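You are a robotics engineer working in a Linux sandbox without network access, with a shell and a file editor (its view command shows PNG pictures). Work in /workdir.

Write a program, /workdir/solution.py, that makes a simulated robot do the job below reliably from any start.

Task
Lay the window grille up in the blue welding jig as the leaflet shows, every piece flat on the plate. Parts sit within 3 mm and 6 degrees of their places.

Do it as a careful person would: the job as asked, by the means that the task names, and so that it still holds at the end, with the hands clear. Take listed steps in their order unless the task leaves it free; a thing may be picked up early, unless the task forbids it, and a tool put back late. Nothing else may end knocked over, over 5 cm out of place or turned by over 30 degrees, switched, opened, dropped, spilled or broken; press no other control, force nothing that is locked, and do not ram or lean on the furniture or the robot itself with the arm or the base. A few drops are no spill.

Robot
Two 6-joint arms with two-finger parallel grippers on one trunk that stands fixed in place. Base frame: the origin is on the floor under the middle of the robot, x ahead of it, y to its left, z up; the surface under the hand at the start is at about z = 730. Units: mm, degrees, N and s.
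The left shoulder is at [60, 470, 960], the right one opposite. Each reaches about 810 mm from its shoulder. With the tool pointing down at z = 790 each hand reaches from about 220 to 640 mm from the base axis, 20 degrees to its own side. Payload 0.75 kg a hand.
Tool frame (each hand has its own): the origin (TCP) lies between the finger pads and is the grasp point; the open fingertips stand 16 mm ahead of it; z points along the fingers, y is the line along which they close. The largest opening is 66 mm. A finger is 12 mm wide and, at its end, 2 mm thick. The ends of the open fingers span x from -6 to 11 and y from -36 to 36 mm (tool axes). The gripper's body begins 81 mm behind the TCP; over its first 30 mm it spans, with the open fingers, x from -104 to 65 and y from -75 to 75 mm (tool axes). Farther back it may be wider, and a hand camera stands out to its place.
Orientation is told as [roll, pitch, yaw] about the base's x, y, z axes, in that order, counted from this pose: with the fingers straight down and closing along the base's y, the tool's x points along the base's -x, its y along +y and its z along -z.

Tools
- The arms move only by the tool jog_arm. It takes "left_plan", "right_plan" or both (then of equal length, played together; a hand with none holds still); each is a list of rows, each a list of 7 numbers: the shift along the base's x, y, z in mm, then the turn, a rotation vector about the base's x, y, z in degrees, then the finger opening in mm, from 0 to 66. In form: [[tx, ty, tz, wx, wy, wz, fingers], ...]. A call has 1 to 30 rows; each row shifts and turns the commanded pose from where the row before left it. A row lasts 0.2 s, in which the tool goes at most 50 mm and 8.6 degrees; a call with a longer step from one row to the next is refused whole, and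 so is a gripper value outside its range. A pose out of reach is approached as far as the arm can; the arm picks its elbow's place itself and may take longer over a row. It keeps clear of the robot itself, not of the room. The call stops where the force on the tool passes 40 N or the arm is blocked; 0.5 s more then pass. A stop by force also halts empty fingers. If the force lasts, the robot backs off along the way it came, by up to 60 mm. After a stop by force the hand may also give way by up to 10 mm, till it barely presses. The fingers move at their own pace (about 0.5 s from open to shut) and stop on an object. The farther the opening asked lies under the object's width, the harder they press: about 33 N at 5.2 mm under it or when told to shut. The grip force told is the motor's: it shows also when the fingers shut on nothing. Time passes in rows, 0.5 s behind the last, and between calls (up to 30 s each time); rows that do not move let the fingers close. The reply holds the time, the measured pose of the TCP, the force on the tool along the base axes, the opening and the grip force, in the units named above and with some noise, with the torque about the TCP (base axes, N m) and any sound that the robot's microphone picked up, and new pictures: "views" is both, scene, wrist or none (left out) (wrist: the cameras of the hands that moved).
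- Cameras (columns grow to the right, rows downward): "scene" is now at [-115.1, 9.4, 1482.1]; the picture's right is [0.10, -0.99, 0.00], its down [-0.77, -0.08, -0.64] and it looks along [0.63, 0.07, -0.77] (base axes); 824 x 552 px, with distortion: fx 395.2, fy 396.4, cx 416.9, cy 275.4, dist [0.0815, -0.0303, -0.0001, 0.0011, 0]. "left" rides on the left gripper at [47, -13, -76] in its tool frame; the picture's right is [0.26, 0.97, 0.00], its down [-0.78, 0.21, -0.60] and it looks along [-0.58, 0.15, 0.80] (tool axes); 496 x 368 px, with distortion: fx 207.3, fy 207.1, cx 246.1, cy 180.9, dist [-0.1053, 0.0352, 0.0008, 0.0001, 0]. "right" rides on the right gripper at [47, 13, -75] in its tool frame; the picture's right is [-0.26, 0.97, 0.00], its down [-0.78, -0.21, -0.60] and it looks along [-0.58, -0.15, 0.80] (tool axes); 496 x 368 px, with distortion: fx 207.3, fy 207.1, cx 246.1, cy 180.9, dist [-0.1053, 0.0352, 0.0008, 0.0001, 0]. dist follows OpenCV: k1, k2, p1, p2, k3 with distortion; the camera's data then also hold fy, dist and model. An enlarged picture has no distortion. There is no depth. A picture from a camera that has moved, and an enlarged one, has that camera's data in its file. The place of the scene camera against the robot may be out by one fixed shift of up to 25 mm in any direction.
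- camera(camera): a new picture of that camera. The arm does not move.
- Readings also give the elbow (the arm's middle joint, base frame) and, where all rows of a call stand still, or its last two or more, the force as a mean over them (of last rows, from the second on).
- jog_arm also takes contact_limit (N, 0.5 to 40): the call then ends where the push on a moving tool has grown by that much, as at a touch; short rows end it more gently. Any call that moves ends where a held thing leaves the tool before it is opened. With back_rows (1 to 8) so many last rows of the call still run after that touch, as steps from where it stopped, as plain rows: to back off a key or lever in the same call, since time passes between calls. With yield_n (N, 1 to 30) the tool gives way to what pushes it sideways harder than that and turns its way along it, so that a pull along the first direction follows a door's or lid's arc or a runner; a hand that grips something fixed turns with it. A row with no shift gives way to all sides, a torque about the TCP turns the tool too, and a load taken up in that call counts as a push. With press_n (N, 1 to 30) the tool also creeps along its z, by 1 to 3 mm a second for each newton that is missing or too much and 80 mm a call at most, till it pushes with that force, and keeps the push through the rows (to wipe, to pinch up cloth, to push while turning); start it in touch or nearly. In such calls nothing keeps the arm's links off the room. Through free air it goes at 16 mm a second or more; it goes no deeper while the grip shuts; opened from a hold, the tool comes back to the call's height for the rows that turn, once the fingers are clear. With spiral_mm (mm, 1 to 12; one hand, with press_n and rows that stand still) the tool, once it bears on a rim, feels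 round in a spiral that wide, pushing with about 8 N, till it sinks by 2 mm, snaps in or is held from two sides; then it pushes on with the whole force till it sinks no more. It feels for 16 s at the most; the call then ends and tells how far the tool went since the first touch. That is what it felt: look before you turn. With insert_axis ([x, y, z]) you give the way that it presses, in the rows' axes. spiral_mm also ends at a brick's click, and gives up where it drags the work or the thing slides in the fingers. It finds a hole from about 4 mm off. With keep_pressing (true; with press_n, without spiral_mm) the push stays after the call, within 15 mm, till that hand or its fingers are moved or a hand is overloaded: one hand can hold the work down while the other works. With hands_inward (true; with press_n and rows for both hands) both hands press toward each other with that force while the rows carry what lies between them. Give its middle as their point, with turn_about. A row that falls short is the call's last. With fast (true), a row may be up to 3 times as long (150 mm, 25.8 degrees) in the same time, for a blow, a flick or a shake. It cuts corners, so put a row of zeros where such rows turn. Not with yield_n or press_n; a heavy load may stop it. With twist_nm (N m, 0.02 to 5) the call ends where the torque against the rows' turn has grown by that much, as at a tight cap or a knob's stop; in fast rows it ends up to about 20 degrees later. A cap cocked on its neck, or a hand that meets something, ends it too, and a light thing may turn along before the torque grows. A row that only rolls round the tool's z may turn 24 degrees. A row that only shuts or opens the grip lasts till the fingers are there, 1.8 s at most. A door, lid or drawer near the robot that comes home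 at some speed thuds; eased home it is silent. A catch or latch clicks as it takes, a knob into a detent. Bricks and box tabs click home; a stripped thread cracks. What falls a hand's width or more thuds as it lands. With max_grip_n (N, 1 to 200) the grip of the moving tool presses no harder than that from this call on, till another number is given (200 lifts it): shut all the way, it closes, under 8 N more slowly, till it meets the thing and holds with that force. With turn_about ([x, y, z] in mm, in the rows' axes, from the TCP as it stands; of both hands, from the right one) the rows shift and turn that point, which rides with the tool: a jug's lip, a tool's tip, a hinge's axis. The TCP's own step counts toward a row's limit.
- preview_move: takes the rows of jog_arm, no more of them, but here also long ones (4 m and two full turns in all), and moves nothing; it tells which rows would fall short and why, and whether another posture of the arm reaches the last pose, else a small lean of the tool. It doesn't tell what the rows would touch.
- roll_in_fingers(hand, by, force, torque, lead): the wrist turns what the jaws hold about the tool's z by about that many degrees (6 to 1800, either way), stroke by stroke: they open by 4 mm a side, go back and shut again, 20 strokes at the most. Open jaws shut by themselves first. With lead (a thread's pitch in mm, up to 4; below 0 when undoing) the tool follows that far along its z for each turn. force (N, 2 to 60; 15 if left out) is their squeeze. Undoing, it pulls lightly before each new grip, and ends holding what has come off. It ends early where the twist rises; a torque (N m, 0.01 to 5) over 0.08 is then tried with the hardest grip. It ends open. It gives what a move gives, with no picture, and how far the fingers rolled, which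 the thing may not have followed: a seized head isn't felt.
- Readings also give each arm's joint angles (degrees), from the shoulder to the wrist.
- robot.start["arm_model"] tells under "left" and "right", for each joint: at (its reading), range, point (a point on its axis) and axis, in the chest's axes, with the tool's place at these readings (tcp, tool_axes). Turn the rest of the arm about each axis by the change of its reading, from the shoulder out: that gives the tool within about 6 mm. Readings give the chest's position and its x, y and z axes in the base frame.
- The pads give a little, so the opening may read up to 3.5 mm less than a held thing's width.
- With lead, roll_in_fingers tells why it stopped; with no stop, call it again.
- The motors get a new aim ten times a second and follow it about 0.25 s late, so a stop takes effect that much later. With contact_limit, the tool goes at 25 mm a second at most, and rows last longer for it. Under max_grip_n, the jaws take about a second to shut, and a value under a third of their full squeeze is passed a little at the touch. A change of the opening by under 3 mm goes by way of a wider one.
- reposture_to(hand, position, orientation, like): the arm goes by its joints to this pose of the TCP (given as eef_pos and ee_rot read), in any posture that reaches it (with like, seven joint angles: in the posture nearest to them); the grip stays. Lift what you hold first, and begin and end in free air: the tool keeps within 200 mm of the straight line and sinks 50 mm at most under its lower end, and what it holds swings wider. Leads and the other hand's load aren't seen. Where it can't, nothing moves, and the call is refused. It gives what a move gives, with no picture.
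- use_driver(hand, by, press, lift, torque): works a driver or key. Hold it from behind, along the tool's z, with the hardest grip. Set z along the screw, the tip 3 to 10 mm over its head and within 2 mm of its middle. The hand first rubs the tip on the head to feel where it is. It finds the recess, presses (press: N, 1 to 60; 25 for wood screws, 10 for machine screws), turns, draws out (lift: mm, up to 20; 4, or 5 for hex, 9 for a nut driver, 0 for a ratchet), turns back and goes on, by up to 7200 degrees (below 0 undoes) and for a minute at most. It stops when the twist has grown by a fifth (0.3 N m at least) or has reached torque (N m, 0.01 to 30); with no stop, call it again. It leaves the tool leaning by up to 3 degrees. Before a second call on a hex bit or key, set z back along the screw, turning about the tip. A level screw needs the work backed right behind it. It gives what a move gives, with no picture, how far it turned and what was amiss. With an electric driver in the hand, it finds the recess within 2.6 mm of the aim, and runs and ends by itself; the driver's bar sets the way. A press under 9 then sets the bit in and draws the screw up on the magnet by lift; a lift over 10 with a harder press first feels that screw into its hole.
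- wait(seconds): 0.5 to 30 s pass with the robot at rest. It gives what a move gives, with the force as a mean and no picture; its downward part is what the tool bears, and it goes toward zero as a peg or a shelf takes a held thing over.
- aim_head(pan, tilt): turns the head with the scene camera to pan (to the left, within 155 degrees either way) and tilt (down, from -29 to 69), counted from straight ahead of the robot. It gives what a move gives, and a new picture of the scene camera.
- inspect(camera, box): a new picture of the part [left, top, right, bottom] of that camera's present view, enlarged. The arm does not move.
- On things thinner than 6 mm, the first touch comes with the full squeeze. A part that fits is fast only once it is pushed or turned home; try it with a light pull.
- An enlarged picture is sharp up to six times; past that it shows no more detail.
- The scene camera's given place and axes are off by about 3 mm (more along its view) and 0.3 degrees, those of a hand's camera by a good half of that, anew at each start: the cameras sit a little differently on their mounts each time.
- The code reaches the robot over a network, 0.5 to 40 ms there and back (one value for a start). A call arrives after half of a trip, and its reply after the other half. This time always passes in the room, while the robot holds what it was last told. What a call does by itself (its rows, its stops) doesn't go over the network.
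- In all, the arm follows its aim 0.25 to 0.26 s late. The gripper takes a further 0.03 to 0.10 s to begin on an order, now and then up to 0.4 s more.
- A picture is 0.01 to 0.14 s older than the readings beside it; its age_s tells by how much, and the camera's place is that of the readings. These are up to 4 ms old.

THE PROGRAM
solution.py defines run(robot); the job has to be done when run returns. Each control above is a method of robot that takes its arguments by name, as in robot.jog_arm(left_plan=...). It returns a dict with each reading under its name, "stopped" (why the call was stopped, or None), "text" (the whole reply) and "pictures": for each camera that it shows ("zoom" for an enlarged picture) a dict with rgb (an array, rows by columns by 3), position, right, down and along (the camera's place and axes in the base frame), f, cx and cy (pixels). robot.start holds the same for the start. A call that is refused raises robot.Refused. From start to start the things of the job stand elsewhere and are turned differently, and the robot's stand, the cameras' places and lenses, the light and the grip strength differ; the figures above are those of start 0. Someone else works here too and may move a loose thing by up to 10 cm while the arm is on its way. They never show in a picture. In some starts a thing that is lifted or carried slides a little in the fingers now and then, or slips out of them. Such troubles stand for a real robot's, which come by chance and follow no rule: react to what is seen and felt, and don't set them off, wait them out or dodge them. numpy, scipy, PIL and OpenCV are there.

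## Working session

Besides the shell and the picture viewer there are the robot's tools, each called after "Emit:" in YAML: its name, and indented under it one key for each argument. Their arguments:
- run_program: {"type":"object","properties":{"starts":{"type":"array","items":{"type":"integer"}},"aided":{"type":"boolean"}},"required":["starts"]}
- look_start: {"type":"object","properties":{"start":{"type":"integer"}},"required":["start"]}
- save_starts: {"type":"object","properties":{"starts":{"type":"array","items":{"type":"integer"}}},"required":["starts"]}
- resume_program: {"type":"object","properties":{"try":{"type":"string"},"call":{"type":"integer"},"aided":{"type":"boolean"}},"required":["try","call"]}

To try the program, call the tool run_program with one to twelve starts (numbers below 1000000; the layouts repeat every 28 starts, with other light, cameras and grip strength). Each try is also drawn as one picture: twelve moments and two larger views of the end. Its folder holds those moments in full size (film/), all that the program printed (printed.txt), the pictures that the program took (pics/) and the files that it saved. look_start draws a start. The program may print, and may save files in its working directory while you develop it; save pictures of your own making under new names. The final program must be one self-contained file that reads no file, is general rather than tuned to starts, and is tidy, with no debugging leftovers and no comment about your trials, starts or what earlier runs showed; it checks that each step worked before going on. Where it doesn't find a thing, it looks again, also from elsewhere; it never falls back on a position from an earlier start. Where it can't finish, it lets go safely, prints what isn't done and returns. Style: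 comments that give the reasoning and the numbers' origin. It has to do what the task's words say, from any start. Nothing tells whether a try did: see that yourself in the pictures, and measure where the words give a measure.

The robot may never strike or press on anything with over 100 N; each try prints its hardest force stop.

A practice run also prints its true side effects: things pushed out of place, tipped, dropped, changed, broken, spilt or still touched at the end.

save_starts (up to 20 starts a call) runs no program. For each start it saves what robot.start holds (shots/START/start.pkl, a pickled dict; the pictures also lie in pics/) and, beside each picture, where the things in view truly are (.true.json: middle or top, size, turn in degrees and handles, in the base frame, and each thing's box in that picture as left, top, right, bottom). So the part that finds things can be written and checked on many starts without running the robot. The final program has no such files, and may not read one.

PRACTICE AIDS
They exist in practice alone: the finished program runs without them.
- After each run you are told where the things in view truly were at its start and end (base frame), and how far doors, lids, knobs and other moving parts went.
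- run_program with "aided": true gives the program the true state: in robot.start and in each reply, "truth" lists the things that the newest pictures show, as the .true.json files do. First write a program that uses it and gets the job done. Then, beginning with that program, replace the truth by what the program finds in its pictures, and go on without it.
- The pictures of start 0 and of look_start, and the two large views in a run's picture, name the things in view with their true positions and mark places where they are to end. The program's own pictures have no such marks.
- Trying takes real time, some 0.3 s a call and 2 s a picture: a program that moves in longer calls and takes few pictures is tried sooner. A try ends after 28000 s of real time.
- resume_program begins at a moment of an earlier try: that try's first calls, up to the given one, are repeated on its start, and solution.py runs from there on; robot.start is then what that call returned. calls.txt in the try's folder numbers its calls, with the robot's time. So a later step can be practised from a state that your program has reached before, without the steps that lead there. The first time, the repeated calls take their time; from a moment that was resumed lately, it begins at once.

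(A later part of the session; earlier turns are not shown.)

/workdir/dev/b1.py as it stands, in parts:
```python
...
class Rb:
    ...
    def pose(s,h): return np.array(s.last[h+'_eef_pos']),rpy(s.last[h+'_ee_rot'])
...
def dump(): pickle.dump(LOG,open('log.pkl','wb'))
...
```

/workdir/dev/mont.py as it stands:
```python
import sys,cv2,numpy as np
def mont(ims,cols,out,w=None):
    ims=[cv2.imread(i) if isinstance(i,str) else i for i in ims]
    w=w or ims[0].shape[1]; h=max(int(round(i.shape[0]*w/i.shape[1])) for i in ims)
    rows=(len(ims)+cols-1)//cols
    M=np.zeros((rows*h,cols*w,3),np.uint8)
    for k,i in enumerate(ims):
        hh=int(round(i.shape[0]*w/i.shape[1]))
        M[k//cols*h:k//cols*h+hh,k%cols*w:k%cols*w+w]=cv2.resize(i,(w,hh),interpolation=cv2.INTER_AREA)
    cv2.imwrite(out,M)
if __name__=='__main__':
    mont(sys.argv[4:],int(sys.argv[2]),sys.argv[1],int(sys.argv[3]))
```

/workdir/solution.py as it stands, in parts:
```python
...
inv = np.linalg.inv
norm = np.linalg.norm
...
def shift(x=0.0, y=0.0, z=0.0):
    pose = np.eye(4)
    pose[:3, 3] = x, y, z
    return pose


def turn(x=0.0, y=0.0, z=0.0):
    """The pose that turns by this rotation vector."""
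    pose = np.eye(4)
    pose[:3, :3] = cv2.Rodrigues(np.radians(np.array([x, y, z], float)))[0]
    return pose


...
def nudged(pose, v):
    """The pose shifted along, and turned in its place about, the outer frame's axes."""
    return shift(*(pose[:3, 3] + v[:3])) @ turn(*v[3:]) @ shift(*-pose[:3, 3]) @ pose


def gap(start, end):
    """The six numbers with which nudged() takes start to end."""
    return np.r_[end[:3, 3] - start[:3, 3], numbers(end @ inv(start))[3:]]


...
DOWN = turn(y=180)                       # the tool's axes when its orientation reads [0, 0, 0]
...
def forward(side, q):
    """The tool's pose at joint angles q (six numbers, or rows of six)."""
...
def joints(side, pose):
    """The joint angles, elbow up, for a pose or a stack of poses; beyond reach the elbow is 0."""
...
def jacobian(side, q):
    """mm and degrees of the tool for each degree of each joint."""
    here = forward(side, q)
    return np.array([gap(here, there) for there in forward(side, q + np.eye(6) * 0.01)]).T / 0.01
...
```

```bash
cd /workdir
cat > dev/x4.py <<'E'
import pickle
LOG=[]
BAND=np.array([.3,.8,.4,.15,.15,.2])
class Arm:
    def __init__(s,robot,side):
        s.robot=robot; s.side=side; s.read(robot.start); s.opening=66.
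        s.cmd=shift(*s.pose[:3,3])@DOWN
        s.sag=np.array([0,-.45,-.25,0,-1.,0])
    def read(s,r):
        s.pose=np.eye(4); s.pose[:3,:3]=Rotation.from_euler('xyz',r[s.side+'_ee_rot'],degrees=True).as_matrix()@DOWN[:3,:3]
        s.pose[:3,3]=r[s.side+'_eef_pos']; s.q=joints(s.side,s.pose); s.r=r
    def send(s,poses,hold=0,tag=None):
        rows=[]
        for T in poses:
            g=gap(s.cmd,T); n=int(max(1,np.ceil(max(norm(g[:3])/45,norm(g[3:])/8))))
            g=np.r_[np.round(g[:3]/n,1),np.round(g[3:]/n,2)]
            for i in range(n): rows.append([*g,s.opening]); s.cmd=nudged(s.cmd,g)
        rows+=[[0]*6+[s.opening]]*hold
        q0=s.q
        for i in range(0,len(rows),30):
            r=s.robot.jog_arm(**{s.side+'_plan':rows[i:i+30]},views='none')
        s.read(r); lag=joints(s.side,s.cmd)-s.q
        moved=s.q-q0
        s.sag+=np.where(abs(moved)>.15,.5,0)*(lag-np.sign(moved)*BAND-s.sag)
        s.sag=np.clip(s.sag,lag-BAND*1.3,lag+BAND*1.3)
        LOG.append((tag,joints(s.side,s.cmd),s.q,s.pose,r['time'],s.sag.copy()))
    def travel(s,*Ts):
        q=[s.q]+[joints(s.side,T) for T in Ts]; P=[]
        for a,b in zip(q,q[1:]):
            n=int(np.ceil(abs(b-a).max()/4)); P+=list(np.linspace(a,b,n+1)[1:]+s.sag+np.clip((b-a)/2,-BAND,BAND))
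        s.send(list(forward(s.side,np.array(P))),hold=1)
    def servo(s,G,mode,n=5):
        out=[]
        for i in range(n+1):
            e=gap(s.pose,G); out.append(e)
            if i==n: break
            if norm(e[:2])<.5 and abs(e[2])<1 and norm(e[3:])<1: out+=[e]*(n-i); break
            J=jacobian(s.side,s.q); aim=joints(s.side,s.cmd)
            if mode==0: s.send([nudged(s.cmd,np.r_[e[:3]*[1,1,abs(e[2])>.7],0,0,0])],tag=mode)
            elif mode==1:
                Ji=inv(J)[:,:3]
                def res(t):
                    off=aim+Ji@t-s.sag-s.q
                    dq=off-np.clip(off,-BAND*.8,BAND*.8)-(off0-np.clip(off0,-BAND*.8,BAND*.8))*0
                    return np.r_[(J[:3]@dq-e[:3])*[1,1,.5],.02*t]
                off0=aim-s.sag-s.q
                t=min((least_squares(res,t0) for t0 in(e[:3],e[:3]+np.sign(e[:3])*[4,4,0],e[:3]+np.sign(e[:3])*[4,4,12])),key=lambda r:r.cost).x
                s.send([nudged(s.cmd,np.r_[t,0,0,0])],tag=mode)
            else:
                dq=np.linalg.solve(J,e); dq[3:]*=abs(dq[3:])>.7
                W=np.array([1,1,.5]); best=None
                for use in itertools.product((0,1),repeat=4):
                    idx=[j for j,u in zip((0,1,2,4),use) if u and not(j==4 and dq[4])]
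                    d=dq.copy(); d[:3]=0; r=(e[:3]-J[:3]@d)*W
                    if idx:
                        A=J[:3,idx]*W[:,None]; d[idx]+=np.linalg.solve(A.T@A+.5*np.eye(len(idx)),A.T@r); r=(e[:3]-J[:3]@d)*W
                    c=r@r+.15*len(idx)+.5*d@d
                    if best is None or c<best[0]: best=(c,d)
                d=best[1]; k=.75 if mode==2 else .4
                s.send([forward(s.side,s.q+s.sag+np.where(d,d+np.sign(d)*BAND*(.8 if mode==2 else 1),(aim-s.q-s.sag)*k))],tag=mode)
        return out
def run(robot):
    a=Arm(robot,'left')
    np.set_printoptions(suppress=True,precision=2,linewidth=220,floatmode='fixed',sign=' ')
    for mode in(0,1,2,3):
        rs=np.random.RandomState(1); E=[]
        for k in range(10):
            G=shift(rs.uniform(350,480),rs.uniform(70,200),810)@turn(z=-rs.uniform(0,90))@DOWN
            a.travel(shift(z=40)@G,G); E.append(a.servo(G,mode))
        E=np.array(E); print(mode,'xy',np.sqrt((E[...,:2]**2).sum(-1).mean(0)),'z',np.sqrt((E[...,2]**2).mean(0)),'rot',np.sqrt((E[...,3:]**2).sum(-1).mean(0)))
        print('   last xy',norm(E[:,-1,:2],axis=1))
    pickle.dump(LOG,open('log.pkl','wb'))
E
cat src/10* src/30* dev/x4.py > solution.py
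```

```text
(no output)
```

Emit:
run_program:
  starts: [8]

```text
start 8: the program ran to its end; ended at 265 s after 228 calls; force stops 0; side effects: none; picture: runs/014_start8/film.png
truly, at the start (base frame, mm): welding jig middle [563.0, 24.0, 754.0], turned -2.0 degrees; long mitred tube middle [658.0, 364.0, 752.0], turned -92.0 degrees; long mitred tube middle [720.0, 340.0, 752.0], turned -96.0 degrees; short mitred tube middle [560.0, 390.0, 752.0], turned -90.0 degrees; short mitred tube middle [476.0, 300.0, 752.0], turned 63.0 degrees; square-cut tube middle [610.0, 367.0, 752.0], turned 86.0 degrees; square-cut tube middle [331.0, 240.0, 740.0], turned 94.0 degrees; round hoop middle [524.0, -429.0, 749.0], turned 129.0 degrees; round hoop middle [633.0, -463.0, 740.0], turned -37.0 degrees; round hoop middle [694.0, -371.0, 752.0], turned -167.0 degrees; round hoop middle [512.0, -185.0, 752.0], turned -24.0 degrees; brass square middle [627.0, -176.0, 752.0], turned 5.0 degrees; brass square middle [351.0, -208.0, 748.0], turned 83.0 degrees; brass oval middle [349.0, 80.0, 749.0], turned -70.0 degrees; brass oval middle [554.0, -283.0, 752.0], turned 49.0 degrees; white job board middle [563.0, 10.0, 736.0], turned -90.0 degrees
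truly, at the end (base frame, mm): welding jig middle [563.0, 24.0, 754.0], turned -2.0 degrees; long mitred tube middle [658.0, 364.0, 752.0], turned -92.0 degrees; long mitred tube middle [720.0, 340.0, 752.0], turned -96.0 degrees; short mitred tube middle [560.0, 390.0, 752.0], turned -90.0 degrees; short mitred tube middle [476.0, 300.0, 752.0], turned 63.0 degrees; square-cut tube middle [610.0, 367.0, 752.0], turned 86.0 degrees; square-cut tube middle [331.0, 240.0, 740.0], turned 94.0 degrees; round hoop middle [524.0, -429.0, 749.0], turned 129.0 degrees; round hoop middle [633.0, -463.0, 740.0], turned -37.0 degrees; round hoop middle [694.0, -371.0, 752.0], turned -167.0 degrees; round hoop middle [512.0, -185.0, 752.0], turned -24.0 degrees; brass square middle [627.0, -176.0, 752.0], turned 5.0 degrees; brass square middle [351.0, -208.0, 748.0], turned 83.0 degrees; brass oval middle [349.0, 80.0, 749.0], turned -70.0 degrees; brass oval middle [554.0, -283.0, 752.0], turned 49.0 degrees; white job board middle [563.0, 10.0, 736.0], turned -90.0 degrees
0 xy [ 2.19  2.66  2.20  1.35  1.27  0.87] z [ 3.04  3.76  2.57  1.24  1.58  1.24] rot [ 0.37  0.72  0.93  0.95  0.91  0.86]
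   last xy [ 0.80  0.58  0.42  1.21  0.45  1.32  0.60  0.50  0.57  1.42]
1 xy [ 2.42  2.39  1.72  1.44  1.01  1.02] z [ 5.99  3.45  1.57  1.56  1.33  1.37] rot [ 0.73  1.34  1.41  1.41  1.47  1.42]
   last xy [ 0.80  1.24  0.39  0.97  1.14  1.05  0.88  0.83  1.47  1.08]
2 xy [ 2.39  2.16  1.42  1.33  0.97  1.13] z [ 5.67  5.13  2.94  2.15  1.57  1.69] rot [ 0.71  0.68  0.42  0.37  0.35  0.40]
   last xy [ 1.36  0.51  0.22  1.87  1.08  0.17  1.70  0.62  1.61  0.14]
3 xy [ 2.33  2.81  1.48  1.10  1.24  0.97] z [ 4.25  3.82  2.73  1.81  1.96  1.53] rot [ 0.45  0.81  0.48  0.38  0.46  0.41]
   last xy [ 0.60  0.37  0.63  0.38  1.26  0.85  0.74  0.68  0.60  2.16]
```

```bash
cd /workdir; python3 - <<'E'
import pickle,cv2,numpy as np,sys
sys.path.insert(0,'dev')
from mont import mont
L=[l for l in pickle.load(open('runs/011_start8/log.pkl','rb')) if l[0]=='pic']
print([(i,l[1],l[5]) for i,l in enumerate(L)][::3])
mont([l[3]['rgb'][:,:,::-1].copy() for l in L],6,'/tmp/m.png',330)
E
```

```text
[(0, 'welding jig', 'left'), (3, 'short mitred tube', 'left'), (6, 'square-cut tube', 'left'), (9, 'welding jig', 'right'), (12, 'round hoop', 'right'), (15, 'brass oval', 'right')]
```

View /tmp/m.png

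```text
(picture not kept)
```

```bash
cd /workdir; python3 - <<'E'
import pickle,cv2,numpy as np,sys
sys.path.insert(0,'dev')
from mont import mont
np.set_printoptions(suppress=True,precision=2,linewidth=220,floatmode='fixed',sign=' ')
G=pickle.load(open('runs/014_start8/log.pkl','rb'))
idx=[i for i,l in enumerate(G) if l[0] is None]
for i in idx[30:34]:
    for j in range(i,i+6):
        l=G[j]; print(l[0],'lag',l[1]-l[2],'dq',l[2]-G[j-1][2],'sag',l[5][[1,2,4]],'z',l[3][2,3])
print(np.array([G[i][1]-G[i][2] for i in idx]).mean(0),np.array([G[i][1]-G[i][2] for i in idx]).std(0))
L=[l for l in pickle.load(open('runs/011_start8/log.pkl','rb')) if l[0]=='pic']
c=lambda i,x,y:cv2.resize(L[i][3]['rgb'][y:y+150,x:x+200,::-1],None,fx=3,fy=3,interpolation=cv2.INTER_CUBIC)
mont([c(1,90,70),c(11,180,80),c(4,110,70),c(7,130,70),c(14,270,100),c(16,130,40)],3,'/tmp/m.png')
E
```

```text
None lag [ 0.16  0.84  0.04  0.10 -1.24 -0.33] dq [ 10.16  -2.73   5.76   0.10  -2.45 -68.59] sag [ 1.09 -0.32 -1.05] z 805.5
3 lag [ 0.30 -0.15 -0.67  0.14 -1.21 -0.29] dq [ 0.08 -0.02 -0.21 -0.01  0.08 -0.02] sag [ 0.89 -0.30 -1.05] z 806.5
3 lag [ 0.33 -0.31 -0.46  0.07 -0.92 -0.22] dq [-0.01 -0.04  0.00  0.07 -0.18 -0.05] sag [ 0.73 -0.30 -0.91] z 806.8
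3 lag [ 0.28 -0.44 -0.35  0.11 -0.78 -0.16] dq [ 0.02  0.00 -0.03  0.01  0.17 -0.09] sag [ 0.60 -0.30 -0.92] z 806.9
3 lag [ 0.03 -0.58 -0.27  0.11 -1.18 -0.37] dq [ 0.04  0.00 -0.03  0.02  0.31  0.13] sag [ 0.46 -0.30 -1.12] z 807.0
3 lag [-0.01 -0.61 -0.46  0.08 -1.21 -0.27] dq [-0.02 -0.01 -0.40  0.06  0.05 -0.06] sag [ 0.43 -0.18 -1.12] z 808.8
None lag [ 0.19  0.60  0.06  0.12 -0.89  0.10] dq [ -7.68   7.34 -12.73  -0.17   5.40   0.62] sag [ 0.12  0.14 -1.08] z 803.6
3 lag [ 0.38 -1.22  0.02  0.14 -1.28 -0.02] dq [ 0.38 -0.17  0.08  0.03  0.51 -0.03] sag [-0.18  0.14 -1.26] z 804.7
3 lag [-0.17 -1.36 -0.29 -0.12 -1.31 -0.23] dq [-0.13 -0.05 -0.31  0.30  0.05  0.12] sag [-0.32  0.13 -1.26] z 806.5
3 lag [-0.15 -1.25 -0.01 -0.19 -1.17 -0.11] dq [-0.12 -0.28 -0.05  0.13 -0.10 -0.08] sag [-0.39  0.13 -1.26] z 809.2
None lag [-0.05  0.46  0.50  0.11 -1.51 -0.33] dq [ 0.99 -5.21  9.60 -0.63 -4.43 28.60] sag [ 0.44  0.11 -1.31] z 810.3
3 lag [-0.49  0.38  0.21  0.14 -1.37 -0.39] dq [-0.07  0.06  0.06 -0.03 -0.03  0.04] sag [ 0.44  0.11 -1.31] z 809.5
None lag [-0.05  0.46  0.50  0.11 -1.51 -0.33] dq [ 0.99 -5.21  9.60 -0.63 -4.43 28.60] sag [ 0.44  0.11 -1.31] z 810.3
3 lag [-0.49  0.38  0.21  0.14 -1.37 -0.39] dq [-0.07  0.06  0.06 -0.03 -0.03  0.04] sag [ 0.44  0.11 -1.31] z 809.5
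3 lag [-0.41  0.26 -0.30  0.13 -1.30 -0.30] dq [-0.07  0.16 -0.11 -0.00 -0.04 -0.06] sag [-0.05  0.11 -1.31] z 808.7
3 lag [-0.22 -0.94 -0.14  0.12 -1.28 -0.33] dq [-0.00 -0.06  0.08 -0.00 -0.03 -0.00] sag [-0.05  0.11 -1.31] z 808.8
3 lag [-0.15 -1.05  0.09  0.15 -1.44 -0.36] dq [ 0.00  0.03 -0.09 -0.03  0.15  0.01] sag [-0.05  0.11 -1.31] z 808.9
3 lag [-0.12 -0.40 -0.50  0.11 -1.24 -0.33] dq [-0.00 -0.06  0.08  0.03 -0.12 -0.01] sag [-0.05  0.02 -1.31] z 809.0
None lag [-0.13  0.15  0.03  0.12 -0.47 -0.11] dq [ 4.64  4.72 -7.61  0.17  2.72 30.25] sag [-0.35  0.23 -0.66] z 803.0
3 lag [-0.22 -1.43 -0.21  0.16 -1.27 -0.38] dq [ 0.01 -0.32 -0.32 -0.09  1.71  0.15] sag [-0.49  0.21 -1.07] z 807.3
3 lag [-0.20 -1.35 -0.02  0.22 -1.47 -0.44] dq [-0.05 -0.28  0.06 -0.13 -0.48  0.02] sag [-0.52  0.21 -1.28] z 809.4
3 lag [ 0.10 -0.79 -0.38  0.08 -1.25 -0.35] dq [ 0.02 -0.06 -0.05  0.04 -0.10 -0.10] sag [-0.52  0.14 -1.28] z 810.2
3 lag [ 0.07 -0.60 -0.07  0.05 -1.03 -0.43] dq [ 0.02 -0.02 -0.00  0.01 -0.61  0.01] sag [-0.52  0.14 -1.08] z 810.4
3 lag [-0.13 -0.56 -0.07  0.05 -0.73 -0.44] dq [-0.01  0.00  0.13 -0.00  0.19 -0.01] sag [-0.52  0.14 -0.93] z 809.8
[-0.04  0.49  0.07  0.08 -1.13 -0.22] [ 0.12  0.26  0.34  0.09  0.29  0.26]
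```

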